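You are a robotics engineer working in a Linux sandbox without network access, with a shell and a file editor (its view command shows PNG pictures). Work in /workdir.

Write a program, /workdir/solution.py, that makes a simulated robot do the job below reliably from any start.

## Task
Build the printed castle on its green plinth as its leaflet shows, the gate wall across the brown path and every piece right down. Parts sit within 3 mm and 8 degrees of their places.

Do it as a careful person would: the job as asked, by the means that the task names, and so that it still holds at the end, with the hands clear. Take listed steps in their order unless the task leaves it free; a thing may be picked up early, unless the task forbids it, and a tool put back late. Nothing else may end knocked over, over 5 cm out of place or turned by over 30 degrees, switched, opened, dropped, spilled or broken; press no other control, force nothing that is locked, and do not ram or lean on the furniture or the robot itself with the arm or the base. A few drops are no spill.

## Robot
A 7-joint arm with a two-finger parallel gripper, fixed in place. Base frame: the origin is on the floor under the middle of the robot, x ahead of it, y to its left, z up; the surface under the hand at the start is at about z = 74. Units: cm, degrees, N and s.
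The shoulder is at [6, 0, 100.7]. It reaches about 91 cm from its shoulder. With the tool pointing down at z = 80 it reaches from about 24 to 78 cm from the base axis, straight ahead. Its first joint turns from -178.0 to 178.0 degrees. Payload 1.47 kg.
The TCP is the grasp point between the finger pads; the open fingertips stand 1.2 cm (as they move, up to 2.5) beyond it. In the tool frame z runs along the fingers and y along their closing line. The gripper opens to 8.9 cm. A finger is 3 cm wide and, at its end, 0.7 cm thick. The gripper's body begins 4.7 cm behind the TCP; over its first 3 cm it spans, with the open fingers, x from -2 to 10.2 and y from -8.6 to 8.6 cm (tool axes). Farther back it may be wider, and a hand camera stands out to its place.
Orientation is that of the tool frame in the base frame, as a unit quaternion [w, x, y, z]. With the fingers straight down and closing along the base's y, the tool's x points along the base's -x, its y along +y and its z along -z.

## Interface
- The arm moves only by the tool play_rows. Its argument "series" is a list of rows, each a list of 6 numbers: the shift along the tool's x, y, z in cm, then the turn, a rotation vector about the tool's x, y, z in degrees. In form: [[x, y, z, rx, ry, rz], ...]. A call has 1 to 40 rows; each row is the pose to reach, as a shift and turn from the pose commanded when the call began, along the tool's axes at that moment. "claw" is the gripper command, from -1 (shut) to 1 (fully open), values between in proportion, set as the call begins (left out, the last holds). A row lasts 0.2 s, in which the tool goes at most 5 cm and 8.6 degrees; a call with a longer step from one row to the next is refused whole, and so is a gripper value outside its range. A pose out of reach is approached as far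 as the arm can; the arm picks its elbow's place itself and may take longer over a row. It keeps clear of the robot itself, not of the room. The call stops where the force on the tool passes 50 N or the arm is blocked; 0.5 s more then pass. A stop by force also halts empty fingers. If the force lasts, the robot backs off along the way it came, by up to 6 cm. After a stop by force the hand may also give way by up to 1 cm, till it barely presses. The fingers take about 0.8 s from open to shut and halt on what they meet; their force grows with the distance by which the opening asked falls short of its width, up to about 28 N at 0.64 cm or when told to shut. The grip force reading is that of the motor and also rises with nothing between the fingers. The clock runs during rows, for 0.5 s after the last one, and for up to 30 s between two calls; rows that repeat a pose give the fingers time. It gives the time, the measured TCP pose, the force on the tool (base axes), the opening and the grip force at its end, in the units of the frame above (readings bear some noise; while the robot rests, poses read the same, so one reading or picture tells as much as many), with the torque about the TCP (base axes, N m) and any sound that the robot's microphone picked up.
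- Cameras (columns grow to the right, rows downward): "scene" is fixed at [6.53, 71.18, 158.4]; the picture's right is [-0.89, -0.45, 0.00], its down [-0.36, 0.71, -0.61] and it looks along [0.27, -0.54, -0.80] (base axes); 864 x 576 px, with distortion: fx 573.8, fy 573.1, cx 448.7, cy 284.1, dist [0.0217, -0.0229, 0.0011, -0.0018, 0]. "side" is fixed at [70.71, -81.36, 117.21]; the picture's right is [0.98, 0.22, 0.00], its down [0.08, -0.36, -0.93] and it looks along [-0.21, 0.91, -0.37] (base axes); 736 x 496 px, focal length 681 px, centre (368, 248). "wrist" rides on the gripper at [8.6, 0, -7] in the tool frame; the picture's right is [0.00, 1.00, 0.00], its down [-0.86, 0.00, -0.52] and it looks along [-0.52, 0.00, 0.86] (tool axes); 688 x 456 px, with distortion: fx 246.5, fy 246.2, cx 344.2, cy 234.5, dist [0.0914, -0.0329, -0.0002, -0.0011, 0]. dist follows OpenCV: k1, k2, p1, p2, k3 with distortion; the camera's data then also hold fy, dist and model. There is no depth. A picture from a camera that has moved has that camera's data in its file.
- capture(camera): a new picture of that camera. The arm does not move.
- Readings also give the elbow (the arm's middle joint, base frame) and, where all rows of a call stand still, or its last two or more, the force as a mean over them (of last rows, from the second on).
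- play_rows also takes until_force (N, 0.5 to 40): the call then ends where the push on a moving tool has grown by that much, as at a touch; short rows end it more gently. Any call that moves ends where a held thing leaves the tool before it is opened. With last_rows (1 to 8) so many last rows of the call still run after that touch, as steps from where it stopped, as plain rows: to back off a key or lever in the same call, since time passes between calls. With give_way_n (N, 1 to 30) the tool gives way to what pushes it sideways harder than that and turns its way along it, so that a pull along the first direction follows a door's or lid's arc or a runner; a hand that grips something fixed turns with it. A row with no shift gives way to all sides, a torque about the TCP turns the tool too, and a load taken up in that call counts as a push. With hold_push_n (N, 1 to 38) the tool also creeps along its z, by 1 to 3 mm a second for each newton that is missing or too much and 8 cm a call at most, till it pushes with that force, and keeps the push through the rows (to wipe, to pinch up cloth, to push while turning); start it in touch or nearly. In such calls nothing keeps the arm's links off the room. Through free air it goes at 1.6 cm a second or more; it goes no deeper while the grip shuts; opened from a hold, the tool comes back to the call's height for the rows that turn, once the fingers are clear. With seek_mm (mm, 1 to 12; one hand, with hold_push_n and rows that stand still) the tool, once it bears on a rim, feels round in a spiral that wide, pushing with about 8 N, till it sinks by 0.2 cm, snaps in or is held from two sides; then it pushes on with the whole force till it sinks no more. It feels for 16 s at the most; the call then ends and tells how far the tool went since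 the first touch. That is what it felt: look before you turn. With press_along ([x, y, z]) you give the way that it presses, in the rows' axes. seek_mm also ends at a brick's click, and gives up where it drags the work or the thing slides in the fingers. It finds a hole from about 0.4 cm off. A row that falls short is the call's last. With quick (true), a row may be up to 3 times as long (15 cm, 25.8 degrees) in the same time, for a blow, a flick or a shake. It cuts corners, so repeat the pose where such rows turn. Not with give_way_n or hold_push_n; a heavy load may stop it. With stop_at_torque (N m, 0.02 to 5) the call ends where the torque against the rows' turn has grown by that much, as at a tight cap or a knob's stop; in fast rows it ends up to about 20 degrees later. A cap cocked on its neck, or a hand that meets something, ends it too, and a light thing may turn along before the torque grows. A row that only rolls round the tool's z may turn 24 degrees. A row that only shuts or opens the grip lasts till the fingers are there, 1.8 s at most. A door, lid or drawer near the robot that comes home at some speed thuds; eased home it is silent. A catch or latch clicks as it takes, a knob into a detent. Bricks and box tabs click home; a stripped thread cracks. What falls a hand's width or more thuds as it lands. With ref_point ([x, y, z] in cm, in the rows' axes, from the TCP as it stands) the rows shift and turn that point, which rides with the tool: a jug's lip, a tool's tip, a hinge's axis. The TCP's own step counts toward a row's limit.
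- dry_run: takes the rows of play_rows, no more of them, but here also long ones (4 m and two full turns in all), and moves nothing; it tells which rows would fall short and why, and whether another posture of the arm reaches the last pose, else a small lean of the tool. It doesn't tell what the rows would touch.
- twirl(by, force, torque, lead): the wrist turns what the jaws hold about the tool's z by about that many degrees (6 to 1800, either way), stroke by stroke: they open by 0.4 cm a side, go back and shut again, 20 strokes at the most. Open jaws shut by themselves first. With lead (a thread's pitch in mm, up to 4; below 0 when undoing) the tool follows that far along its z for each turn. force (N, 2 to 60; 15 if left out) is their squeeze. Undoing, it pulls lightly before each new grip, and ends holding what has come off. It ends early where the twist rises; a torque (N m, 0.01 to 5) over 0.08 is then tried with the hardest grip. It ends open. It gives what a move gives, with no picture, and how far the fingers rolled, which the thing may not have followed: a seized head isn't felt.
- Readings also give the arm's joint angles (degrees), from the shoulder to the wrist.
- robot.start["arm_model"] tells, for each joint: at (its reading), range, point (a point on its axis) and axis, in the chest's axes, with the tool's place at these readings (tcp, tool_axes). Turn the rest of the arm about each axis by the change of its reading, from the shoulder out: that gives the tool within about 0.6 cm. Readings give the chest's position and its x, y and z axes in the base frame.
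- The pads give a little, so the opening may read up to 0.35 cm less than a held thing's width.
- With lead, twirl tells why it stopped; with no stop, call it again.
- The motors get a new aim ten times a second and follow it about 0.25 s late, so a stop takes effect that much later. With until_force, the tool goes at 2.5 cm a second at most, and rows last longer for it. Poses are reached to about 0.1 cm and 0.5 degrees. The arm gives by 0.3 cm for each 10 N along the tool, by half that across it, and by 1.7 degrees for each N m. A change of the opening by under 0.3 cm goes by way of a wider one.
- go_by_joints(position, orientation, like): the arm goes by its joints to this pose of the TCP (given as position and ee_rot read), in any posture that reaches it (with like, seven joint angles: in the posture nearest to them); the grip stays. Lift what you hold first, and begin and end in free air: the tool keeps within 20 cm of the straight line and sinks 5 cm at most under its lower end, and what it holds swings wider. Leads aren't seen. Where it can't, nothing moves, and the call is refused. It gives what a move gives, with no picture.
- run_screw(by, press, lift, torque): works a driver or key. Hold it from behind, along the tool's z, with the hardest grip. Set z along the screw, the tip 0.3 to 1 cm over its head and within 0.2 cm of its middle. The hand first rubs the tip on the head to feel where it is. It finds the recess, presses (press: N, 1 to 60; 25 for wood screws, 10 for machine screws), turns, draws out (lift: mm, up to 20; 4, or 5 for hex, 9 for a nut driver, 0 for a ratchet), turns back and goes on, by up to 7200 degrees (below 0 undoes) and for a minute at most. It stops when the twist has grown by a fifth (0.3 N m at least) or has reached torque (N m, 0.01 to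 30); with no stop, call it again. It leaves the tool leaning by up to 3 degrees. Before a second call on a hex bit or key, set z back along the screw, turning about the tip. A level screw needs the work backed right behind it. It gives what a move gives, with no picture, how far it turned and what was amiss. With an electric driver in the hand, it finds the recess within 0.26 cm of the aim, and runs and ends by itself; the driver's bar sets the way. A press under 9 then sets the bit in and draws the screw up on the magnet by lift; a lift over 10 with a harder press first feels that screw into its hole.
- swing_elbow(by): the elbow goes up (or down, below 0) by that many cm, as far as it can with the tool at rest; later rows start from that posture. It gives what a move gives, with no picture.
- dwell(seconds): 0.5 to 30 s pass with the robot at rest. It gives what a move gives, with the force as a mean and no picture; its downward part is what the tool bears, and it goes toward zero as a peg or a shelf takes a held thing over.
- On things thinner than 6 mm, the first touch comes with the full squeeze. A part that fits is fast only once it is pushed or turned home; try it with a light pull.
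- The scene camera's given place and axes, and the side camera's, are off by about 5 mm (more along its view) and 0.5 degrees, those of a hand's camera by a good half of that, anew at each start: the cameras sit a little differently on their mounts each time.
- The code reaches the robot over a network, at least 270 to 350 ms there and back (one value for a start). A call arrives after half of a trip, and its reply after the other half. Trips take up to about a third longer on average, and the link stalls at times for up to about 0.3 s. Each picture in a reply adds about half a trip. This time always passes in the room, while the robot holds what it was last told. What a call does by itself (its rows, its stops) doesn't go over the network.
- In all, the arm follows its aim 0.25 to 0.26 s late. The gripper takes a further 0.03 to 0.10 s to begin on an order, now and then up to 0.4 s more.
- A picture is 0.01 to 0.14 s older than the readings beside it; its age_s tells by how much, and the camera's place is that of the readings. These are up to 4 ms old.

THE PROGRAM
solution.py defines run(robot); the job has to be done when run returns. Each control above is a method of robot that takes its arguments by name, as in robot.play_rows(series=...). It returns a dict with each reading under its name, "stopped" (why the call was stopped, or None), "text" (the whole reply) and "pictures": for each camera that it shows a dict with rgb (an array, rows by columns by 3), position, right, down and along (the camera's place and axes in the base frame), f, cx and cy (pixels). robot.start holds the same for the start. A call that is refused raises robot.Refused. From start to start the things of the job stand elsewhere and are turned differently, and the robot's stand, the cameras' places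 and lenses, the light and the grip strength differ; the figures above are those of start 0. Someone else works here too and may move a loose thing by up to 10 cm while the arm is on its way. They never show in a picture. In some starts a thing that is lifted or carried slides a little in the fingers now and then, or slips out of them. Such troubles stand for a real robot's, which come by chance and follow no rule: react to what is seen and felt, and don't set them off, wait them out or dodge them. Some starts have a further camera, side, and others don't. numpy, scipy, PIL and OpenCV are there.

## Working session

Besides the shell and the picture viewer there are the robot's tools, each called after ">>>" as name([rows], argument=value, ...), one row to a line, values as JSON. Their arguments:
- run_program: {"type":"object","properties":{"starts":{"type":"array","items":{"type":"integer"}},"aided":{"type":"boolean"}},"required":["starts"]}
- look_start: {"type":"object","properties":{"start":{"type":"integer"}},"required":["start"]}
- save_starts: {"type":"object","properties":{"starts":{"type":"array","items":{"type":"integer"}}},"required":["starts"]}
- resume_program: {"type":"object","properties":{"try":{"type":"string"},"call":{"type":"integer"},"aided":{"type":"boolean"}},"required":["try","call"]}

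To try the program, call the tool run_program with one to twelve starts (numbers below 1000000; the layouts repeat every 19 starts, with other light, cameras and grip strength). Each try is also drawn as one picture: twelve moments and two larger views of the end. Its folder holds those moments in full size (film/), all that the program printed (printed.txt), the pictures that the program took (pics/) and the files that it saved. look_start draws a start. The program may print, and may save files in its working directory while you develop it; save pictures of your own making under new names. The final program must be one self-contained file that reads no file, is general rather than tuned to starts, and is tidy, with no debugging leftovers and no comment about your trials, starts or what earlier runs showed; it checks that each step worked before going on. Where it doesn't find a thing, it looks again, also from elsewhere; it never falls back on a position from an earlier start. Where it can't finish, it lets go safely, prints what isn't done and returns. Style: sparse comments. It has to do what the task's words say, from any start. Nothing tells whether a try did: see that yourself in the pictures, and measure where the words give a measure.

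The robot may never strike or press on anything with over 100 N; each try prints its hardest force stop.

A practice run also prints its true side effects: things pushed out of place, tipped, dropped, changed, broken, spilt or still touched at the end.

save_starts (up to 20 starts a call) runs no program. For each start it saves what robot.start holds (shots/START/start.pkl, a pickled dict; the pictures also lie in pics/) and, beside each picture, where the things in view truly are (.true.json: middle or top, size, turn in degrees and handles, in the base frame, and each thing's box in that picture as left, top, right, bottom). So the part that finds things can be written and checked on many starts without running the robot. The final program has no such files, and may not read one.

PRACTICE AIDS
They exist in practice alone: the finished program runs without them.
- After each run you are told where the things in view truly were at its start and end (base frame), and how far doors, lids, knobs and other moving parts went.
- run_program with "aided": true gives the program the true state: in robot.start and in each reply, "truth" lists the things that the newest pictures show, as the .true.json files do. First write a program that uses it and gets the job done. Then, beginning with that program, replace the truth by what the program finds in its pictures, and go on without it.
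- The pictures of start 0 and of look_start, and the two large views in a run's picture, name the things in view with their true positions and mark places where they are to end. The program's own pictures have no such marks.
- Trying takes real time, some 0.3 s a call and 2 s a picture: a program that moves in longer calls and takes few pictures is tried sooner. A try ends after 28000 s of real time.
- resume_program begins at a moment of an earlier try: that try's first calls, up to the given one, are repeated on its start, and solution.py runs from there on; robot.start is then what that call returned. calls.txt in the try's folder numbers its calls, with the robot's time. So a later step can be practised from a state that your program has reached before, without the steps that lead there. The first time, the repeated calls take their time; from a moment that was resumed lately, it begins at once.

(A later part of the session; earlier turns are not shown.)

```bash
cd /workdir && cat dev/src/a_head.py dev/src/b_parts.py dev/src/c_vision.py
```

```text
"""Builds the printed castle on its plinth, step by step as its leaflet shows.

The hand camera finds the parts by colour and shape and measures them by fitting
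their edges. Units are cm, degrees and N.
"""
import collections
import functools
import heapq
import itertools
from dataclasses import dataclass

import cv2
import numpy as np
from scipy import ndimage
from scipy.spatial import cKDTree
from scipy.spatial.transform import Rotation

TABLE_Z = 74.0
FULL_OPENING = 8.87
UP = np.array([0.0, 0.0, 1.0])


# ---------------------------------------------------------------- geometry

def rot(vector):
    """Rotation matrix of a rotation vector in degrees."""
    return cv2.Rodrigues(np.radians(np.asarray(vector, float)))[0]


def rotvec(R):
    return Rotation.from_matrix(R).as_rotvec(degrees=True)


def angle_of(R):
    return float(np.linalg.norm(rotvec(R)))


def rot_z(angle):
    return rot([0, 0, angle])


def unit(v):
    return v / np.maximum(np.linalg.norm(v, axis=-1, keepdims=True), 1e-12)


def swing(a, b):
    """The least rotation that takes the direction a to b."""
    axis = np.cross(a, b) + [1e-9, 0, 0]
    return rot(unit(axis) * np.degrees(np.arctan2(np.linalg.norm(axis), a @ b)))


def wrap(angle, period=360.0):
    return (angle + period / 2) % period - period / 2


def heading(v):
    return float(np.degrees(np.arctan2(v[1], v[0])))


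def along(angle, length=1.0):
    return rot_z(angle)[:, 0] * length


class Pose:
    def __init__(self, R=None, t=(0, 0, 0)):
        self.R = np.eye(3) if R is None else R
        self.t = np.array(t, float)

    def __mul__(self, other):
        R = self.R @ other.R
        return Pose(1.5 * R - 0.5 * R @ R.T @ R, self.R @ other.t + self.t)  # kept orthonormal

    def __call__(self, points):
        return np.asarray(points, float) @ self.R.T + self.t

    def local(self, points):
        return (np.asarray(points, float) - self.t) @ self.R

    def inv(self):
        return Pose(self.R.T, -self.t @ self.R)

    def shifted(self, d):
        return Pose(self.R, self.t + d)

    def raised(self, dz):
        return self.shifted(UP * dz)

    def at_height(self, z):
        return self.raised(z - self.t[2])

    @property
    def yaw(self):
        return heading(self.R[:, 0] if abs(self.R[2, 0]) < 0.8 else np.cross(self.R[:, 1], UP))

    @property
    def tilt(self):
        return float(np.degrees(np.arccos(np.clip(self.R[2, 2], -1, 1))))


def flat(x, y, z, yaw=0.0):
    return Pose(rot_z(yaw), [x, y, z])


def tool_axes(yaw, pitch=0.0):
    """Fingers down, the camera's side towards yaw; a positive pitch raises the camera."""
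    return rot_z(yaw) @ np.diag([1.0, -1.0, -1.0]) @ rot([0, pitch, 0])


def tool_angles(R):
    yaw = heading(R[:, 1]) + 90
    return yaw, float(np.degrees(np.arctan2(R[:, 2] @ along(yaw), -R[2, 2])))


# ---------------------------------------------------------------- shapes

def circle(r, n=24):
    return arc(r, 0, 360 - 360 / n, n)


def arc(r, first, last, n):
    a = np.radians(np.linspace(first, last, n))
    return r * np.c_[np.cos(a), np.sin(a)]


def rect(a, b=None, x=0.0, y=0.0):
    b = a if b is None else b
    return np.array([[a, -b], [a, b], [-a, b], [-a, -b]]) + [x, y]


def turned(outline, angle):
    return outline @ rot_z(angle)[:2, :2].T


def fourfold(quarter):
    return np.vstack([turned(quarter, 90 * k) for k in range(4)])


def loft(*levels):
    return [np.c_[outline, np.full(len(outline), z)] for outline, z in levels]


def prism(outline, bottom, top):
    return loft((outline, bottom), (outline, top))


def peg(profile, r, z, height=0.8, at=(0, 0)):
    return loft((profile(r) + at, z), (profile(r) + at, z + height - 0.15),
                (profile(r - 0.15) + at, z + height))


def socket(outline):
    return prism(outline, 0, 0.01)


class Shape:
    """A solid made of lofts, each a stack of outlines."""

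    def __init__(self, lofts):
        edges, faces = [], []
        for rings in lofts:
            normals = []
            for a, b in zip(rings, rings[1:]):
                a2, b2 = np.roll(a, -1, 0), np.roll(b, -1, 0)
                normals.append(unit(np.cross(b2 - a, b - a2)))
                faces += [np.stack([a, a2, b2], 1), np.stack([a, b2, b], 1)]
                edges.append(np.stack([a, b, np.roll(normals[-1], 1, 0), normals[-1]], 1))
            axis = np.tile(unit(rings[-1].mean(0) - rings[0].mean(0)), (len(rings[0]), 1))
            for ring, below, above in zip(rings, [-axis] + normals, normals + [axis]):
                edges.append(np.stack([ring, np.roll(ring, -1, 0), below, above], 1))
            for ring in (rings[0], rings[-1]):
                middle = np.tile(ring.mean(0), (len(ring), 1))
                faces.append(np.stack([ring, np.roll(ring, -1, 0), middle], 1))
        self.edges, self.faces = np.vstack(edges), np.vstack(faces)
        long = np.linalg.norm(self.edges[:, 0] - self.edges[:, 1], axis=1) > 1.5
        self.sharp = (self.edges[:, 2] * self.edges[:, 3]).sum(1) < np.where(long, 0.86, 0.75)
        self.corners = np.vstack([ring for rings in lofts for ring in rings])
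        self.splits = np.cumsum([sum(map(len, rings)) for rings in lofts])[:-1]
        self.middle = (self.corners.min(0) + self.corners.max(0)) / 2
        self.radius = np.linalg.norm(self.corners - self.middle, axis=1).max()
        self.height = self.corners[:, 2].max()

    def skin(self):
        """Points all over the surface."""
        spacing = max(0.5, self.radius / 20)
        points = []
        for face in self.faces:
            n = int(np.linalg.norm(face - np.roll(face, 1, 0), axis=1).max() / spacing) + 1
            shares = [(i, j, n - i - j) for i in range(n + 1) for j in range(n + 1 - i)]
            points.append(np.array(shares) @ face / n)
        points = np.vstack([self.corners] + points)
        return points[np.unique(np.round(points / spacing), axis=0, return_index=True)[1]]

    def hides(self, eye, points):
        rays = points - eye
        length = np.linalg.norm(rays, axis=1)
        near = np.linalg.norm(np.cross(self.middle - eye, rays), axis=1) < self.radius * length
        if near.any():
            a, b, c = np.moveaxis(self.faces - eye, 1, 0)
            sides = np.cross(a, b), np.cross(b, c), np.cross(c, a)
            volume = (sides[0] * c).sum(1)
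            u, v, w = (rays[near] @ (side.T * np.sign(volume)) for side in sides)
            before = (u + v + w) * (1 - 0.06 / length[near, None]) > np.abs(volume)
            near[near] = ((u >= 0) & (v >= 0) & (w >= 0) & before).any(1)
        return near


@dataclass(eq=False)
class Kind:
    name: str
    colours: tuple
    period: float           # the turn after which it looks the same
    shape: Shape
    width: float = 0.0      # between the fingers
    tips: float = 0.0       # height of the fingertips over its foot
    grip_period: float = 0  # the turn between two ways to grip it; 0 if it is round
    depth: float = 0.8      # how far it goes onto its seat
    face: tuple = ()        # where the pads can bear: half the width, lowest and highest level
    lean: float = 0.0       # the lean from which it safely drops back on its foot


CORNERS = [(7.5, 7.5), (-7.5, 7.5), (-7.5, -7.5), (7.5, -7.5)]
TOWER_OUTLINE = fourfold(np.vstack([[[1.55, -0.34], [1.55, 0.34]], arc(2.2, 8.9, 81.1, 6)]))

PLINTH = Kind(
    "plinth", ("green",), 90,
    Shape([prism(fourfold(arc(2, 0, 90, 7) + 8.6), 0, 1.6), peg(rect, 1.2, 1.6, 1.0)]
          + [peg(rect, 0.9, 1.6, 1.0, at) for at in CORNERS]))
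TOWER = Kind(
    "tower", ("grey", "white"), 90,
    Shape([prism(TOWER_OUTLINE, 0, 7), peg(circle, 1.0, 7), socket(rect(1.0))]),
    width=4.4, tips=3.2, depth=1.0, face=(0, 0, 7), lean=14)
WALL = Kind(
    "wall", ("grey", "white", "brown"), 180,
    Shape([prism(rect(5.24, 0.7), 0, 4.4)]
          + [prism(rect(0.31, 0.28, x), 0, 4.4) for x in (-5.55, 5.55)]
          + [prism(rect(0.5, 0.7, x), 4.4, 5.2) for x in (-4, -2, 0, 2, 4)]),
    width=1.4, tips=2.0, grip_period=180, depth=7.0, face=(5.2, 0, 4.4))
KEEP = Kind(
    "keep", ("grey", "white"), 90,
    Shape([prism(rect(2.6), 0, 6.6), peg(rect, 1.0, 6.6), socket(rect(1.3))]),
    width=5.2, tips=3.5, grip_period=90, depth=1.0, face=(2.6, 0, 6.6), lean=20)
BATTLEMENT = Kind(
    "battlement", ("white", "cream"), 45,
    Shape([loft((circle(2.2), 0), (circle(2.7), 0.65), (circle(2.7), 1.5)),
           peg(circle, 0.8, 1.5), socket(circle(1.1))]
          + [prism(turned(rect(0.19, 0.49, 2.46), 45 * k), 1.5, 2.2) for k in range(8)]),
    width=5.4, tips=0.35, face=(0, 0.65, 1.5), lean=76)
TURRET = Kind(
    "turret", ("blue",), 90,
    Shape([loft((circle(1.8), 0), (circle(1.8), 2.4), (circle(0.12), 6)), socket(circle(0.9))]),
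    width=3.6, tips=1.05, face=(0, 0, 2.4), lean=24)
STOREY = Kind(
    "storey", ("cream", "white", "timber"), 90,
    Shape([prism(rect(2.3), 0, 3.8), peg(rect, 0.8, 3.8), socket(rect(1.1))]),
    width=4.6, tips=0.8, grip_period=90, face=(2.3, 0, 3.8), lean=32)
ROOF = Kind(
    "roof", ("red",), 90,
    Shape([loft((rect(2.6), 0), (rect(2.6), 1.1), (rect(0.8), 4)),
           peg(circle, 0.35, 4, 0.85), socket(rect(0.9))]),
    width=5.2, tips=0.2, grip_period=90, depth=0.85, face=(2.6, 0, 1.1), lean=45)
FLAG = Kind(
    "flag", ("yellow",), 360,
    Shape([prism(circle(0.75), 0, 1.6), prism(circle(0.2, 12), 1.6, 4.9),
           [np.array([[0.2, y, 3.35], [0.2, y, 4.65], [2.2, y, 4.0]]) for y in (-0.07, 0.07)]]),
    width=1.5, tips=0.3, grip_period=180, depth=0.85, face=(0, 0, 1.6), lean=10)
SHEET = fourfold(np.c_[np.ones(6), np.arange(-1, 1, 1 / 3)]) * [21, 15] + [0, 15]
LEAFLET = Kind("leaflet", ("white", "grey", "cream"), 360, Shape(
    [[Pose(rot([60, 0, 0]), [0, 0, 0.6])(ring) for ring in prism(SHEET, -0.1, 0)]]))
LEAFLET_FOOT = Kind("leaflet", LEAFLET.colours, 180, Shape([prism(rect(21, 2.5), 0, 1)]))


@dataclass(eq=False)
class Part:
    kind: Kind
    pose: Pose
    door: float = 0.0  # evidence that a wall is the gate wall

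    @property
    def middle(self):
        return self.pose(self.kind.shape.middle)

    @property
    def skin(self):
        return self.pose(self.kind.shape.skin)

    @property
    def levels(self):
        """The heights of its lowest and highest point."""
        heights = self.pose(self.kind.shape.corners)[:, 2]
        return heights.min(), heights.max()

    @property
    def standing(self):
        return self.pose.tilt < 1 and abs(self.pose.t[2] - TABLE_Z) < 0.1

    def turned(self, R):
        """Its pose after a turn about its middle."""
        return Pose(R @ self.pose.R, self.middle + R @ (self.pose.t - self.middle))

    def hides(self, eye, points):
        return self.kind.shape.hides(self.pose.local(eye), self.pose.local(points))


def finger_reach(opening):
    """How far the fingertips stand beyond the TCP."""
    return np.sqrt(5.5 ** 2 - (opening / 2 - 0.89) ** 2) - 3.0


def hand_boxes(opening, inner=None):
    """The hand as boxes (low and high corner, tool frame); inner extends the fingers inwards."""
    y, z = opening / 2, finger_reach(opening)
    y0, z0 = (y, z) if inner is None else (inner / 2, finger_reach(inner))
    finger = np.array([[[-1.5, y0, z - 1.25], [1.5, y + 0.7, z0]],
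                       [[-1.5, y0, z - 4.0], [1.5, y + 1.35, z0 - 1.25]],
                       [[-1.6, y + 0.2, z - 5.4], [1.6, y + 2.0, z - 3.9]],
                       [[-1.6, y, z - 7.0], [1.6, y + 3.3, z - 4.9]],
                       [[-1.9, y, z - 10.0], [1.9, min(y + 5, 8.6), z - 6.3]]])
    body = [[[-2.2, -5.2, -8], [2.2, 5.2, -4.7]], [[-3.8, -5.2, -16], [3.8, 5.2, -7]],
            [[-6.2, -3, -12], [-3, 3, -8]], [[7.2, -1.6, -10], [10.8, 1.6, -6.3]],
            [[3, -1.6, -14], [9.5, 1.6, -9]], [[-5, -5, -30], [5, 5, -16]]]
    return np.concatenate([finger, np.sort(finger * [1, -1, 1], axis=1), body])


def fingers(opening, tool):
    """What the hand camera sees of the hand, a little enlarged."""
    lofts = []
    for low, high in hand_boxes(opening)[:11] + [[-0.1] * 3, [0.1] * 3]:
        lofts.append(prism(rect(*(high - low)[:2] / 2, *(high + low)[:2] / 2), low[2], high[2]))
    return Part(Kind("hand", (), 360, Shape(lofts)), tool)


# ---------------------------------------------------------------- pictures

HAND_CAMERA = Pose(np.array([[0, 1, 0], [-0.856, 0, -0.517], [-0.517, 0, 0.856]]).T, [8.6, 0, -7])
BODY_ROWS = 44  # the gripper's body fills the picture's last rows

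TINT_AXES = np.float32([[-0.45, 0.89, 0], [-0.44, -1.34, 1], [0.89, 0.45, 0]])
# Name, share, mean tint and its spread.
COLOURS = [
    ("wood", 5, (0, 0, 0.02), (0.025, 0.015, 0.08)),
    ("wood", 2, (-0.04, 0.01, -0.25), (0.04, 0.02, 0.2)),
    ("wood", 1, (0, 0.02, -1.3), (0.08, 0.05, 0.35)),
    ("grey", 0.2, (0.13, 0, -0.88), (0.1, 0.035, 0.3)),
    ("grey", 0.4, (0.14, -0.01, -0.46), (0.056, 0.027, 0.18)),
    ("grey", 0.8, (0.3, 0.02, -0.2), (0.055, 0.025, 0.18)),
    ("white", 0.7, (0.24, 0, 0.2), (0.04, 0.02, 0.12)),
    ("white", 0.15, (0.1, -0.01, -0.15), (0.06, 0.022, 0.18)),
    ("cream", 0.2, (0.15, -0.03, 0.22), (0.04, 0.02, 0.14)),
    ("blue", 0.3, (0.63, -0.06, -0.84), (0.14, 0.06, 0.24)),
    ("red", 0.2, (-0.2, 0.5, -0.95), (0.13, 0.09, 0.22)),
    ("yellow", 0.1, (-0.75, -0.32, -0.13), (0.24, 0.1, 0.22)),
    ("green", 1, (0.09, -0.37, -0.12), (0.04, 0.045, 0.14)),
    ("brown", 0.1, (-0.22, 0.16, -0.8), (0.1, 0.05, 0.25)),
]


class View:
    """A picture of the hand camera, with the camera's pose."""

    def __init__(self, picture, opening, mount):
        u, _, vt = np.linalg.svd(np.c_[picture["right"], picture["down"], picture["along"]])
        self.reading = Pose(u @ vt, picture["position"])
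        self.camera = self.reading * mount
        self.tool = self.reading * HAND_CAMERA.inv()
        self.hand = fingers(opening, self.tool)
        self.focal = np.array([picture["f"], picture.get("fy", picture["f"])])
        self.centre = np.array([picture["cx"], picture["cy"]])
        self.dist = np.array(picture.get("dist", [0] * 5), float)
        self.rgb = picture["rgb"].astype(np.float32)
        self.size = np.array(self.rgb.shape[1::-1])
        self.tones = self.rgb @ np.float32([[1 / 3, 1.5, 0.5], [1 / 3, -1.5, 0.5], [1 / 3, 0, -1]])

    def tint(self):
        """Coolness, redness and log brightness of each pixel, less those of the bench near it."""
        tone = np.log(cv2.GaussianBlur(self.rgb, (0, 0), 0.7) + 4) @ TINT_AXES
        small = tone[::8, ::8]
        warm = small[(abs(small[..., 0] + 0.4) < 0.25) & (abs(small[..., 1]) < 0.15)]
        warm = warm if len(warm) > 50 else small.reshape(-1, 3)
        bench = np.median(warm[warm[:, 2] > np.percentile(warm[:, 2], 90) - 0.45], axis=0)
        local = bench
        for _ in range(3):
            wood = np.float32((abs(small - local) < (0.08, 0.05, 0.3)).all(2))[..., None]
            sums = cv2.GaussianBlur(np.dstack([wood * small, wood]), (0, 0), 7)
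            local = (sums[..., :3] + 0.02 * bench) / (sums[..., 3:] + 0.02)
        return tone - cv2.resize(local, tone.shape[1::-1])

    def colours(self):
        """For each colour, how likely each pixel has it."""
        tint = np.moveaxis(self.tint, 2, 0).copy()
        maps = {}
        for name, share, mean, spread in COLOURS:
            gap = sum(((t - m) / s) ** 2 for t, m, s in zip(tint, mean, spread))
            maps[name] = maps.get(name, 0) + share / float(np.prod(spread)) * (1 + gap / 9) ** -6
        total = sum(maps.values()) + 0.05
        panel = cv2.morphologyEx(tint[2], cv2.MORPH_CLOSE, np.ones((7, 7)))
        beams = np.float32((panel - tint[2] > 0.25) & (panel > -0.6))
        maps["timber"] = maps["wood"] * cv2.morphologyEx(beams, cv2.MORPH_CLOSE, np.ones((15, 15)))
        maps["wood"] = maps["wood"] - maps["timber"]
        return {name: np.uint8(255 * m / total) for name, m in maps.items()}

    def grain(self):
        """The edges' directions (as doubled angles) times their saturated strength."""
        smooth = cv2.GaussianBlur(self.tones, (0, 0), 0.8)
        x, y = (cv2.Sobel(smooth, -1, *d) / 8 / (smooth[..., :1] + 20) for d in ((1, 0), (0, 1)))
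        xx, yy, xy = (x * x).sum(2), (y * y).sum(2), (x * y).sum(2)
        return np.dstack([xx - yy, 2 * xy]) / (xx + yy + 0.04 ** 2)[..., None]

    def share(self, names):
        return sum(self.colours[name] / np.float32(255) for name in names)

    def project(self, points):
        q = self.camera.local(points)
        x, y = q[:, :2].T / np.maximum(q[:, 2], np.hypot(q[:, 0], q[:, 1]) / 10 + 1e-6)
        k1, k2, p1, p2, k3 = self.dist
        r2 = np.minimum(x * x + y * y, 3.5)
        gain = 1 + r2 * (k1 + r2 * (k2 + r2 * k3))
        return np.stack([x * gain + 2 * p1 * x * y + p2 * (r2 + 2 * x * x),
                         y * gain + 2 * p2 * x * y + p1 * (r2 + 2 * y * y)], 1) * self.focal + self.centre

    def inside(self, pixels, margin=4):
        return ((pixels > margin) & (pixels < self.size - (margin + 1, BODY_ROWS))).all(1)

    def sees(self, point):
        point = np.reshape(point, (1, 3))
        return self.inside(self.project(point))[0] and not self.hand.hides(self.camera.t, point)[0]

    def outline(self, part):
        """The window of the picture that holds a part, and the part's mask in it."""
        shape = part.kind.shape
        pixels = self.project(part.pose(shape.corners))
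        low = np.clip(pixels.min(0), 0, self.size - 1).astype(int)
        high = np.clip(pixels.max(0) + 2, low + 1, self.size).astype(int)
        mask = np.zeros((high - low)[::-1], np.uint8)
        for piece in np.split(((pixels - low) * 8).astype(np.int32), shape.splits):
            cv2.fillConvexPoly(mask, cv2.convexHull(piece), 1, shift=3)
        return np.s_[low[1]:high[1], low[0]:high[0]], mask > 0

    def cover(self, parts, margin=0):
        covered = np.zeros(self.size[::-1], np.uint8)
        for part in parts:
            if self.camera.local(part.middle)[2] > 0:
                window, mask = self.outline(part)
                covered[window] |= mask
        return cv2.dilate(covered, np.ones((2 * margin + 1,) * 2, np.uint8)) > 0


def edge_points(part, view, others):
    """Points on the edges of a part that the view shows, and the edges' directions."""
    shape, eye = part.kind.shape, view.camera.t
    towards = part.pose.local(eye) - shape.edges[:, 0]
    first, second = ((towards * shape.edges[:, k]).sum(1) > 0 for k in (2, 3))
    edges = shape.edges[(first != second) | (first & second & shape.sharp)]
    a, b = part.pose(edges[:, 0]), part.pose(edges[:, 1])
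    length = np.linalg.norm(view.project(a) - view.project(b), axis=1)
    counts = np.clip(np.round(length / 3), length > 0.8, 50).astype(int)
    index = np.repeat(np.arange(len(a)), counts)
    share = (np.arange(len(index)) - (np.cumsum(counts) - counts)[index] + 0.5) / counts[index]
    points = a[index] + (b - a)[index] * share[:, None]
    seen = view.inside(view.project(points)) & (view.camera.local(points)[:, 2] > 3)
    for other in [view.hand, part] + [p for p in others if p is not part]:
        if seen.any():
            seen[seen] = ~other.hides(eye, points[seen])
    return points[seen], unit(b - a)[index[seen]]


def edge_pixels(view, points, directions):
    """The points' pixels, how these move per cm, and the edges' directions in the picture."""
    pixels = view.project(points)
    slopes = np.stack([view.project(points + 1e-3 * a) - pixels for a in np.eye(3)], 2) / 1e-3
    return pixels, slopes, unit(np.einsum("nij,nj->ni", slopes, directions))


def edge_offsets(view, points, directions, reach):
    """For each point: pixels to the picture's edge, its weight, and pixels per cm of motion."""
    pixels, slopes, tangent = edge_pixels(view, points, directions)
    normal = tangent[:, ::-1] * [1, -1]
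    steps = np.arange(-reach - 1.5, reach + 1.6, 0.5)
    profile = 0
    for side in (-1, 0, 1):
        at = np.float32((pixels + side * tangent)[:, None] + steps[:, None] * normal[:, None])
        profile += cv2.remap(view.tones, at, None, cv2.INTER_CUBIC, borderMode=cv2.BORDER_REPLICATE) / 3
    contrast = np.linalg.norm(profile[:, 2:] - profile[:, :-2], axis=2)
    contrast /= profile[:, :, 0].mean(1, keepdims=True) + 20
    before, here, after = contrast[:, :-2], contrast[:, 1:-1], contrast[:, 2:]
    steps = steps[2:-2]
    score = ((here >= after) & (here > before)) * np.minimum(here, 0.12)
    score = score * np.exp(-0.5 * (steps / (0.6 * reach)) ** 2)
    best = np.arange(len(points)), score.argmax(1)
    a, b, c = before[best], here[best], after[best]
    offset = steps[best[1]] + np.clip(0.25 * (a - c) / np.minimum(a - 2 * b + c, -1e-6), -0.5, 0.5)
    weight = np.clip((b - 0.015) / 0.04, 0, 1) * (score[best] > 0)
    weight *= np.clip(1 - (offset / reach) ** 2, 0, 1) ** 2
    return offset, weight, np.einsum("ni,nij->nj", normal, slopes)


def twist_rows(frame, points, slopes):
    """Pixels per cm and per degree of a motion along and about the frame's axes."""
    return np.c_[slopes @ frame.R, np.radians(np.cross(points - frame.t, slopes)) @ frame.R]


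def twist(x):
    return Pose(rot(x[3:]), x[:3])


ON_BENCH = (1, 1, 0, 0, 0, 15)
ANYWHERE = (1, 1, 1, 15, 15, 15)
FINE = (2.5, 1.5, 1.5)
COARSE = (5, 4) + FINE
WIDE = (18, 14, 11, 9, 7, 6) + COARSE


def fit(parts, views, others=(), freedom=ON_BENCH, frame=None, reaches=COARSE, emphasis=None):
    """Moves parts as one body onto their edges in the views.

    freedom is how far they may be off, along and about the axes of frame. Returns the motion,
    the share of the edges that was found, and the number of edge points in view.
    """
    frame = frame or Pose(None, parts[0].middle)
    spread = np.maximum(freedom, 1e-4)
    x, starts, others = np.zeros(6), [p.pose for p in parts], [*parts, *others]
    motion, found, count = Pose(), 0.0, 0
    for turn, reach in enumerate(reaches):
        if turn % 2 == 0:
            edges = [(p, v, *edge_points(p, v, others)) for p in parts for v in views]
            sampled = motion
        H, g, found, count = np.diag(spread ** -2.0), -x / spread ** 2, 0.0, 0
        since = motion * sampled.inv()
        for part, view, points, directions in edges:
            if len(points):
                points = since(points)
                offset, weight, slopes = edge_offsets(view, points, directions @ since.R.T, reach)
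                J = twist_rows(Pose(frame.R, motion(frame.t)), points, slopes)
                found, count = found + weight.sum(), count + len(weight)
                weight = weight * (emphasis or {}).get(part, 1.0) / 4
                H, g = H + J.T @ (J * weight[:, None]), g + J.T @ (weight * offset)
        x += np.linalg.solve(H, g)
        motion = frame * twist(x) * frame.inv()
        for part, start in zip(parts, starts):
            part.pose = motion * start
    return motion, found / max(count, 1), count


def scan(part, views, others, span, turn, frame=None):
    """Moves a part to where most of its edges meet the pictures' own.

    It shifts by up to span in the frame's x and y, and turns by up to turn about its z.
    """
    if not views:
        return
    shape, start = part.kind.shape, part.pose
    frame = frame or Pose(None, part.middle)
    step = 0.006 * np.mean([np.linalg.norm(view.camera.t - part.middle) for view in views])
    line = np.linspace(-span, span, min(2 * int(span / step) + 1, 25))
    grid = np.array(list(itertools.product(line, line))) @ frame.R[:, :2].T
    count = min(int(np.radians(turn) * min(shape.radius, 3 if turn > 20 else 20) / step), 8)
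    results = []
    for angle in np.linspace(-turn, turn, 2 * count + 1) if count else [0]:
        part.pose = frame * Pose(rot_z(angle)) * frame.inv() * start
        total, points_seen = np.zeros(len(grid)), 20
        for view in views:
            points, directions = edge_points(part, view, others)
            if len(points):
                pixels, slopes, tangent = edge_pixels(view, points, directions)
                at = np.float32(pixels[:, None] + grid @ slopes.transpose(0, 2, 1))
                x, y = tangent.T
                grain = cv2.remap(view.grain, at, None, cv2.INTER_LINEAR)
                total += (y * y - x * x) @ grain[..., 0] - (2 * x * y) @ grain[..., 1]
                points_seen += len(points)
        results.append((total.max() / points_seen, part.pose.shifted(grid[total.argmax()])))
    part.pose = max(results, key=lambda result: result[0])[1]


def calibrate(plinth, views, others):
    """Finds how the camera sits on its mount, and the plinth's pose, from views all round."""
    spread = np.array([0.6] * 6 + [2, 2, 1e-4, 1e-4, 1e-4, 10])
    x, start = np.zeros(12), plinth.pose
    for reach in WIDE + FINE:
        H, g, found = np.diag(spread ** -2.0), -x / spread ** 2, []
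        for view in views:
            points, directions = edge_points(plinth, view, others)
            if len(points):
                offset, weight, slopes = edge_offsets(view, points, directions, reach)
                J = np.c_[-twist_rows(view.camera, points, slopes),
                          twist_rows(plinth.pose, points, slopes)]
                H, g = H + J.T @ (J * weight[:, None]), g + J.T @ (weight * offset)
                found.extend(weight)
        x += np.linalg.solve(H, g)
        plinth.pose = start * twist(x[6:])
        for view in views:
            view.camera = view.reading * twist(x[:6])
    return twist(x[:6]), np.mean(found or [0])
```

```bash
cd /workdir && cat dev/src/d_search.py dev/src/d_tumbled.py dev/src/e_arm.py
```

```text
# ---------------------------------------------------------------- finding parts

@functools.cache
def template(kind, step):
    """Points within a standing part, and points just round it."""
    corners = kind.shape.corners
    span = np.abs(corners[:, :2]).max() + 3 * step
    line = np.arange(-span, span, step / 2)
    grid = np.stack(np.meshgrid(line, line, np.arange(0.4, corners[:, 2].max(), 1.6 * step)), -1)
    within = np.stack([kind.shape.hides(UP * 500, grid[:, :, k].reshape(-1, 3))
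                       for k in range(grid.shape[2])], -1).reshape(grid.shape[:3])
    near, far = (ndimage.binary_dilation(within, np.ones((3, 3, 1)), n) for n in (1, 4))
    pick = np.random.default_rng(0).permutation
    return pick(grid[within])[:150], pick(grid[far & ~near])[:150]


def evidence(view, kind):
    return view.share(kind.colours) - 1.5 * view.share(["wood"])


def hull(kind, views, masks, low, shape, step):
    """For each cell of a block of space, how much it looks like the kind in all views."""
    cells = low + np.indices(shape).reshape(3, -1).T * [step, step, 1.6 * step]
    total, seen = np.zeros(len(cells)), np.zeros(len(cells))
    for view, mask in zip(views, masks):
        pixels = view.project(cells)
        index = np.nonzero(view.inside(pixels, 1))[0]
        u, v = np.round(pixels[index]).astype(int).T
        free = ~mask[v, u]
        total[index[free]] += evidence(view, kind)[v[free], u[free]]
        seen[index[free]] += 1
    return np.clip(total / np.maximum(seen, min(2, len(views))), -0.5, 1).reshape(shape)


def candidates(kind, views, masks, area):
    """Rough standing poses at which the pictures' colours match the kind's shape, best first."""
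    step = 0.5 if kind.shape.radius < 10 else 1.0
    low = np.array([*area[0], TABLE_Z + 0.4])
    shape = np.ceil((area[1] - area[0]) / step).astype(int)
    floor = hull(kind, views, masks, low + UP * 0.8, (*shape, 1), step)[..., 0]
    blobs, count = ndimage.label(ndimage.binary_dilation(floor > 0.05, iterations=2))
    inner, outer = template(kind, step)
    yaws = np.arange(0, kind.period, min(30, 60 * step / np.hypot(*inner[:, :2].T).max()))
    found = []
    for label in range(1, count + 1):
        cells = np.argwhere(blobs == label)
        if floor[tuple(cells.T)].clip(0).sum() * step ** 2 < kind.shape.radius ** 2 / 30:
            continue
        pad = int(2 * kind.shape.radius / step) + 5
        corner = cells.min(0) - pad
        size = (*(np.ptp(cells, axis=0) + 2 * pad), int(kind.shape.height / (1.6 * step)) + 2)
        space = hull(kind, views, masks, low + [*corner * step, 0], size, step)
        cells = np.c_[cells - corner, np.zeros(len(cells), int)]
        strides = np.array([size[1] * size[2], size[2], 1])

        def mean(points, yaw):
            shifts = np.round((points @ rot_z(yaw).T - UP * 0.4) / [step, step, 1.6 * step])
            index = (cells @ strides)[:, None] + (shifts.astype(int) @ strides)
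            return space.take(index, mode="clip").mean(1)

        scores = [mean(inner, yaw) - 0.7 * np.maximum(mean(outer, yaw), -0.3) for yaw in yaws]
        best, scores = np.argmax(scores, 0), np.max(scores, 0)
        while scores.max() > 0.25:
            i = scores.argmax()
            x, y = low[:2] + (cells[i, :2] + corner) * step
            found.append((scores[i], flat(x, y, TABLE_Z, yaws[best[i]])))
            scores[np.linalg.norm(cells - cells[i], axis=1) < 6] = 0
    return sorted(found, key=lambda item: -item[0])


def fill(part, views, masks):
    """How well the colours within a part's outline suit it."""
    total = count = 0
    for view, mask in zip(views, masks):
        window, outline = view.outline(part)
        outline &= ~mask[window]
        total += (view.share(part.kind.colours)[window][outline]).sum()
        count += outline.sum()
    return total / max(count, 1)


def overlap(a, b):
    """Whether two parts claim the same room."""
    if np.linalg.norm(a.middle - b.middle) > a.kind.shape.radius + b.kind.shape.radius:
        return False
    for p, q in ((a, b), (b, a)):
        core = p.middle + 0.7 * (p.skin[::5] - p.middle)
        if (q.hides(q.middle + UP * 500, core) & q.hides(q.middle - UP * 500, core)).mean() > 0.1:
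            return True
    return False


def fits(part, pose):
    """Whether a part is at a pose, but for small errors and turns that don't show."""
    error = pose.inv() * part.pose
    return (np.linalg.norm(error.t) < 0.3 and error.tilt < 4
            and abs(wrap(error.yaw, part.kind.period)) < 7)


def nearest_views(part, views, count):
    showing = [view for view in views if view.sees(part.middle)]
    return sorted(showing, key=lambda view: np.linalg.norm(view.camera.t - part.middle))[:count]


def best_fit(part, starts, *args, **options):
    """Fits a part from several poses and keeps the best; returns the share of its edges found."""
    results = []
    for part.pose in starts:
        _, edges, points = fit([part], *args, **options)
        results.append((edges * (points > 25), part.pose))
    edges, part.pose = max(results, key=lambda result: result[0])
    return edges


def locate(part, views, others, span=1.0):
    """Measures a loose part near its pose; returns the share of its edges that was found."""
    any_turn = part.kind in (TOWER, BATTLEMENT) and part.standing and span > 0.5
    scan(part, views[:3], others, span, part.kind.period / 2 if any_turn else 12 * span)
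    shifts = (0, -1, 1, -2, 2) if part.kind is WALL else (0,)  # its crenels repeat
    return best_fit(part, [part.pose * flat(x, 0, 0) for x in shifts], views, others, reaches=FINE)


def find(wanted, views, area, known):
    """Looks in an area for so many standing parts of each kind, apart from the known ones."""
    found = []
    for least in (0.62, 0.53):
        masks = [view.cover([view.hand, *known, *found], 2) for view in views]
        guesses = []
        for kind, count in wanted.items():
            if sum(part.kind is kind for part in found) < count:
                guesses += [(score, Part(kind, pose))
                            for score, pose in candidates(kind, views, masks, area)[:30]]
        for score, part in sorted(guesses, key=lambda item: -item[0]):
            others = [*known, *found]
            if (sum(p.kind is part.kind for p in found) < wanted[part.kind]
                    and not any(overlap(part, other) for other in others)):
                edges = locate(part, nearest_views(part, views, 5), others)
                trace("candidate", part.kind.name, part.pose, score, edges, 0, fill(part, views, masks))
                if edges > least and fill(part, views, masks) > 0.35:
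                    found.append(part)
    return found


def find_plinth(views, area, least=0.6):
    masks = [view.cover([view.hand], 2) for view in views]
    for score, pose in candidates(PLINTH, views, masks, area)[:1]:
        if score > least:
            plinth = Part(PLINTH, pose)
            fit([plinth], views, reaches=WIDE)
            return plinth
    return None


def find_leaflet(views, area, known):
    """The leaning leaflet, found by its lower edge and its white face; None if there is none."""
    masks = [view.cover([view.hand, *known], 2) for view in views]
    paper = [(2 * view.share(LEAFLET.colours) - 1 - view.share(["wood"])) * ~mask
             for view, mask in zip(views, masks)]

    def whiteness(pose):
        outlines = [view.outline(Part(LEAFLET, pose)) for view in views]
        return sum((image[window][::3, ::3] * inside[::3, ::3]).sum()
                   for image, (window, inside) in zip(paper, outlines))

    guesses = [pose * flat(0, 0, 0, side) * flat(0, -2.5, 0) for side in (0, 180)
               for _, pose in candidates(LEAFLET_FOOT, views, masks, area)[:40]]
    steps = np.array(list(itertools.product((0, -1, 1), repeat=3))) * [1, 1, 2]
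    for pose in sorted(guesses, key=whiteness, reverse=True)[:3]:
        for size in (4, 4, 4, 2, 2, 1, 0.5):
            pose = max((pose * flat(x, y, 0, turn) for x, y, turn in size * steps), key=whiteness)
        leaflet = Part(LEAFLET, pose)
        near = sorted(views, key=lambda view: np.linalg.norm(view.camera.t - leaflet.middle))[:8]
        edges = fit([leaflet], near, known, (3, 3, 0, 0, 0, 15), reaches=WIDE)[1]
        trace("candidate", "leaflet", leaflet.pose, whiteness(pose) / 1e5, edges, 0, fill(leaflet, views, masks))
        if edges > 0.35 and fill(leaflet, views, masks) > 0.6:
            return leaflet
    return None


def tints_at(points, normal, part, views, others):
    """Mean tint of a patch on a part, for each view that shows the patch."""
    result = []
    for view in views:
        pixels = view.project(points)
        seen = view.inside(pixels) & (unit(view.camera.t - points) @ normal > 0.2)
        for other in [view.hand, *others]:
            if other is not part:
                seen &= ~other.hides(view.camera.t, points)
        if seen.mean() > 0.6:
            u, v = np.round(pixels[seen]).astype(int).T
            result.append(view.tint[v, u].mean(0))
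    return np.reshape(result, (-1, 3))


def path_side(plinth, views, others):
    """The quarter turn after which the path runs along the plinth's -y, or None."""
    patch = np.array([[x, -y, 1.6] for x in (-0.7, 0, 0.7) for y in range(4, 10)])
    redness = []
    for angle in (0, 90, 180, 270):
        tints = tints_at(plinth.pose(patch @ rot_z(angle).T), UP, plinth, views, others)
        redness.append(np.median(tints[:, 1]) if len(tints) else -1)
    return 90 * int(np.argmax(redness)) if max(redness) > -0.18 else None


def door_warmth(wall, views, others):
    """How warm in colour the middle of a wall's face looks: above zero for the gate's door."""
    tints = []
    for side in (-1, 1):
        patch = np.array([[x, 0.7 * side, z] for x in (-0.6, 0, 0.6) for z in (0.8, 1.4, 2.0)])
        tints.extend(tints_at(wall.pose(patch), side * wall.pose.R[:, 1], wall, views, others))
    return float(np.median([red - cool for cool, red, _ in tints])) if tints else 0.0


def face_windows(turret, views):
    """Turns a turret's pose so that its dark windows lie on its axes."""
    angles = np.arange(0, 360, 2)
    normals = arc(1, 0, 358, 180) @ turret.pose.R[:, :2].T
    darkness = np.zeros(45)
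    for view in views:
        rings = [turret.pose(UP * z) + 1.8 * normals for z in (1.35, 1.55, 1.75)]
        blue = np.log(np.mean([cv2.remap(view.rgb[..., 2], np.float32(view.project(ring))[None], None,
                                         cv2.INTER_LINEAR)[0] for ring in rings], 0) + 4)
        blue = ndimage.uniform_filter1d(blue, 5, mode="wrap")
        dip = np.minimum(np.roll(blue, 7), np.roll(blue, -7)) - blue
        facing = (unit(view.camera.t - rings[1]) * normals).sum(1)
        seen = view.inside(view.project(rings[1])) & ~view.hand.hides(view.camera.t, rings[1])
        weight = seen * facing.clip(0) / np.linalg.norm(view.camera.t - turret.middle) ** 2
        darkness += (dip.clip(0) * weight).reshape(4, 45).sum(0)
    turret.pose = turret.pose * Pose(rot_z(wrap(angles[darkness.argmax()], 90)))


def ground(views, area, known):
    """Spots well within the bench, and points on the low things of other jobs."""
    xs, ys = (np.arange(a, b, 0.7) for a, b in area.T)
    cells = np.array(list(itertools.product(xs, ys, [TABLE_Z + 0.3])))
    votes = np.zeros((3, len(cells)))
    for view in views:
        pixels = view.project(cells)
        index = np.nonzero(view.inside(pixels))[0]
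        u, v = np.round(pixels[index]).astype(int).T
        free = ~view.cover([view.hand, *known], 4)[v, u]
        wood, bright = view.share(["wood", "timber"])[v, u], view.tint[v, u, 2] > -0.6
        votes[:, index] += free * np.array([np.ones(len(u)), wood * bright, (1 - wood) * bright])
    seen, bare, strewn = votes
    bench = bare > 0.6 * np.maximum(seen, 1)
    for part in known:
        if part.kind is not LEAFLET:
            bench |= np.linalg.norm((cells - part.middle)[:, :2], axis=1) < min(part.kind.shape.radius, 4) + 1
    bench = ndimage.binary_closing(bench.reshape(len(xs), -1), iterations=2)
    room = ndimage.distance_transform_edt(bench) * 0.7
    spots = cells.reshape(len(xs), -1, 3)[::3, ::3][room[::3, ::3] > 6.5]
    rim = cv2.convexHull(np.float32([part.middle[:2] for part in known]))
    spots = spots[[cv2.pointPolygonTest(rim, (x, y), True) > -8 for x, y, _ in spots]]
    return spots - UP * 0.3, cells[strewn > 0.8 * np.maximum(seen, 2)] + UP * 1.5


# ---------------------------------------------------------------- finding fallen parts

MARGIN = 100  # pixels round a painted picture


def alike(kind, parts):
    return [part for part in parts if set(part.kind.colours) & set(kind.colours)]


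def paint(view, kind, known):
    """Above zero where a picture has the kind's colours, and zero where that tells nothing."""
    image = 2 * view.share(kind.colours) - 1
    covered = view.cover([part for part in known if part.kind is not PLINTH])
    image[covered] = np.maximum(image[covered], -0.3)
    image[view.cover([view.hand, *alike(kind, known)], 1)] = 0
    image[-BODY_ROWS:] = 0
    return np.pad(image, MARGIN)


def match_outline(part, views, paints, span):
    """Shifts a part to where its outlines hold the most paint; returns how much, in cm2."""
    shifts = (np.indices((9, 9, 9)).reshape(3, -1).T - 4) * span / 4
    total = 20 * np.minimum(part.levels[0] + shifts[:, 2] - TABLE_Z + span / 4, 0)
    for view, image in zip(views, paints):
        (rows, columns), mask = view.outline(part)
        moves = view.project(part.middle + shifts) - view.project(part.middle[None])
        moves = np.clip(np.round(moves), -MARGIN, MARGIN).astype(int)
        (left, top), (right, bottom) = moves.min(0) + MARGIN, moves.max(0) + MARGIN
        patch = image[rows.start + top:rows.stop + bottom, columns.start + left:columns.stop + right]
        sums = cv2.matchTemplate(patch, np.float32(mask), cv2.TM_CCORR)
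        scale = max(view.camera.local(part.middle)[2], 0) / view.focal[0]
        total += sums[tuple((moves - moves.min(0)).T[::-1])] * scale ** 2 / len(views)
    part.pose = part.pose.shifted(shifts[total.argmax()])
    return total.max()


def attitudes(kind):
    """Rotations about 30 degrees apart that cover all ways in which a part can lie."""
    spins = np.arange(0, kind.period, 30) if kind.grip_period else [0]
    return [rot_z(yaw) @ rot([0, tilt, 0]) @ rot_z(spin)
            for tilt in range(0, 181, 30) for spin in spins
            for yaw in np.linspace(0, 360, max(1, round(12 * np.sin(np.radians(tilt)))), endpoint=False)]


def settle(part):
    """Rounds off a pose that is nearly level or nearly on the bench."""
    up = part.pose.R[2]
    part.pose = part.turned(swing(part.pose.R @ unit(up * (abs(up) > 0.07)), UP))
    if abs(part.levels[0] - TABLE_Z) < 0.3:
        part.pose = part.pose.raised(TABLE_Z - part.levels[0])


def fit_fallen(kind, point, views, known):
    """The best pose for a part of a kind near a point, as (share of its edges found, part)."""
    paints = [paint(view, kind, known) for view in views]

    def matched(pose, span):
        part = Part(kind, pose)
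        return match_outline(part, views, paints, span), part

    def score(item):
        return item[0]

    guesses = [matched(Pose(R, point - R @ kind.shape.middle), 2.0) for R in attitudes(kind)]
    results = []
    for area, part in sorted(guesses, key=score, reverse=True)[:14]:
        for step in (16, 12, 8, 4):
            turns = step * np.vstack([np.zeros(3), np.eye(3), -np.eye(3)]) @ part.pose.R.T
            area, part = max((matched(part.turned(rot(turn)), step / 20) for turn in turns), key=score)
        results.append((area, part))
    fits = []
    for area, part in sorted(results, key=score, reverse=True)[:6]:
        for flip in ([0, 0, 0], [180, 0, 0]):  # outlines hardly tell top from bottom
            probe = Part(kind, part.turned(rot(part.pose.R @ flip)))
            match_outline(probe, views, paints, 0.8)
            if kind in (TOWER, BATTLEMENT):
                scan(probe, views[:4], known, 0.3, kind.period / 2, probe.pose)
            shifts = (0, -1, 1) if kind is WALL else (0,)
            edges = best_fit(probe, [probe.pose * flat(x, 0, 0) for x in shifts], views, known, ANYWHERE)
            share = match_outline(probe, views, paints, 0) / max(max(map(score, results)), 0.1)
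            trace("candidate fallen", kind.name, probe.pose, area, share, edges)
            fits.append((edges + 0.5 * share, edges, probe))
    return max(fits, key=score)[1:]


def find_fallen(kind, views, area, known):
    """A part of a kind in any pose, also leaning or on top of others; None if there is none."""
    masks = [view.cover([view.hand, *alike(kind, known)], 2) for view in views]
    step = 0.5 if np.ptp(area, axis=0).max() < 60 else 0.8
    cell, low = np.array([step, step, 1.6 * step]), np.array([*area[0], TABLE_Z + 0.4])
    top = max(part.levels[1] for part in known if part.kind is not LEAFLET) + 3
    shape = np.ceil((np.r_[area[1], top] - low) / cell).astype(int)
    space = hull(kind, views, masks, low, shape, step)
    space = ndimage.gaussian_filter(space, kind.face[2] / 7 / cell + 0.6, mode="nearest")
    cells = low + np.indices(shape).reshape(3, -1).T * cell
    space = space.ravel() - 0.005 * (cells[:, 2] - TABLE_Z)
    for _ in range(6):
        if space.max() < 0.2:
            break
        near = np.linalg.norm(cells - cells[space.argmax()], axis=1) < kind.shape.radius
        point = np.average(cells[near], 0, (space[near] - space.max() / 2).clip(0))
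        trace("candidate peak", kind.name, point, space.max())
        space[near] = 0
        showing = nearest_views(Part(kind, Pose(None, point - kind.shape.middle)), views, 6)
        if len(showing) > 1:
            edges, part = fit_fallen(kind, point, showing, known)
            if edges > 0.5 and not any(overlap(part, other) for other in known):
                settle(part)
                return part
    return None
# ---------------------------------------------------------------- arm

class Trouble(Exception):
    """A step did not go as planned."""


class Slip(Trouble):
    """The held part has left the fingers."""


class Kinematics:
    """The arm's joints in the posture with the elbow up."""

    def __init__(self, start):
        model = start["arm_model"]
        chest = Pose(np.array(start["chest axes"], float).T, start["chest position"])
        self.at = np.array(model["at"], float)
        self.range = np.array(model["range"], float) + [9, -9]
        self.range[3] = 34, self.range[3, 1] + 4  # neither stretched nor folded right up
        self.range[5, 0] = 8  # the wrist never straightens
        self.points = chest(model["point"])
        self.axes = np.array(model["axis"], float) @ chest.R.T
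        self.axes /= np.linalg.norm(self.axes, axis=1)[:, None]
        self.tool = chest * Pose(np.array(model["tool_axes"], float).T, model["tcp"])
        self.shoulder = self.points[0]

    def forward(self, q):
        R, t, points, axes = np.eye(3), np.zeros(3), [], []
        for point, axis, turn in zip(self.points, self.axes, q - self.at):
            points.append(R @ point + t)
            axes.append(R @ axis)
            step = rot(axis * turn)
            t = t + R @ (point - step @ point)
            R = R @ step
        return Pose(R, t) * self.tool, np.array(points), np.array(axes)

    def azimuth(self, point):
        return heading(point - self.shoulder)

    def solve(self, goal, seed=None):
        """Joint angles for a tool pose, with a margin to all limits, or None."""
        if seed is None:
            az = self.azimuth(goal.t - 24 * goal.R[:, 2])
            seed = [az, 10, 0, 100, 0, 70, wrap(az - tool_angles(goal.R)[0])]
        q = np.array(seed, float)
        free = [0, 1, 3, 4, 5, 6]
        for _ in range(25):
            pose, points, axes = self.forward(q)
            error = np.r_[goal.t - pose.t, 30 * cv2.Rodrigues(goal.R @ pose.R.T)[0].ravel()]
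            if np.linalg.norm(error) < 0.1:
                return q if ((q > self.range[:, 0]) & (q < self.range[:, 1])).all() else None
            J = np.vstack([np.cross(axes, pose.t - points).T, 30 * axes.T])[:, free]
            step = np.degrees(np.linalg.solve(J.T @ J + np.eye(6), J.T @ error))
            q[free] += step * min(1.0, 30 / np.abs(step).max())
        return None


class Arm:
    def __init__(self, robot):
        self.robot = robot
        self.kin = Kinematics(robot.start)
        self.holding = 0.0  # the opening at which the fingers took hold
        self.read(robot.start)

    def read(self, reply):
        w, x, y, z = reply["ee_rot"]
        self.pose = Pose(Rotation.from_quat([x, y, z, w]).as_matrix(), reply["position"])
        self.joints = np.array(reply["joint angles"], float)
        self.opening = reply["opening"]
        self.force = np.array(reply["contact_force"], float)
        self.stopped = reply["stopped"]
        self.reply = reply

    def play(self, poses, opening=None, **options):
        """Runs through tool poses, one a row; returns why it stopped, or None."""
        if opening is not None:
            options["claw"] = float(np.clip(2 * opening / FULL_OPENING - 1, -1, 1))
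        poses = list(poses)
        while poses:
            back = self.pose.inv()
            rows = []
            for pose in poses[:40]:
                step = back * pose
                turn = rotvec(step.R)
                if np.linalg.norm(turn) > 160:
                    break
                rows.append([float(v) for v in (*step.t, *turn)])
            goal, poses = poses[len(rows) - 1], poses[len(rows):]
            self.read(self.robot.play_rows(series=rows, **options))
            trace("play", len(rows), goal.t, self.pose.t - goal.t, options, self.reply)
            options.pop("claw", None)
            if self.holding and (self.opening < min(self.holding / 2, self.holding - 0.8)
                                 or "left the tool" in (self.stopped or "")):
                self.holding = 0.0
                raise Slip("a part slipped out of the fingers")
            if self.stopped:
                return self.stopped
            miss = goal.inv() * self.pose
            if np.linalg.norm(miss.t) > 1.5 or angle_of(miss.R) > 5:
                return "fell short"
        return None

    def line(self, start, goal, step):
        turn = rotvec(goal.R @ start.R.T)
        count = int(max(1, np.ceil(np.linalg.norm(goal.t - start.t) / step),
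                        np.ceil(np.linalg.norm(turn) / 7.8)))
        return [Pose(rot(turn * s) @ start.R, start.t + (goal.t - start.t) * s)
                for s in np.arange(1, count + 1) / count]

    def move(self, *goals, step=4.5, settle=1, **options):
        poses = [self.pose]
        for goal in goals:
            poses += self.line(poses[-1], goal, step)
        return self.play(poses[1:] + poses[-1:] * settle, **options)

    def grip(self, opening, rows=3):
        return self.play([self.pose] * rows, opening)

    def jump(self, goal):
        """Goes by the joints to a pose in free air, into the elbow-up posture."""
        q = self.kin.solve(goal)
        if q is None:
            return False
        x, y, z, w = Rotation.from_matrix(goal.R).as_quat()
        try:
            self.read(self.robot.go_by_joints(
                position=[float(v) for v in goal.t], orientation=[float(v) for v in (w, x, y, z)],
                like=[float(v) for v in q]))
        except self.robot.Refused as why:
            trace("refused", why)
            return False
        trace("jump", goal.t, q, self.reply)
        return np.abs(self.joints - q).max() < 45
```

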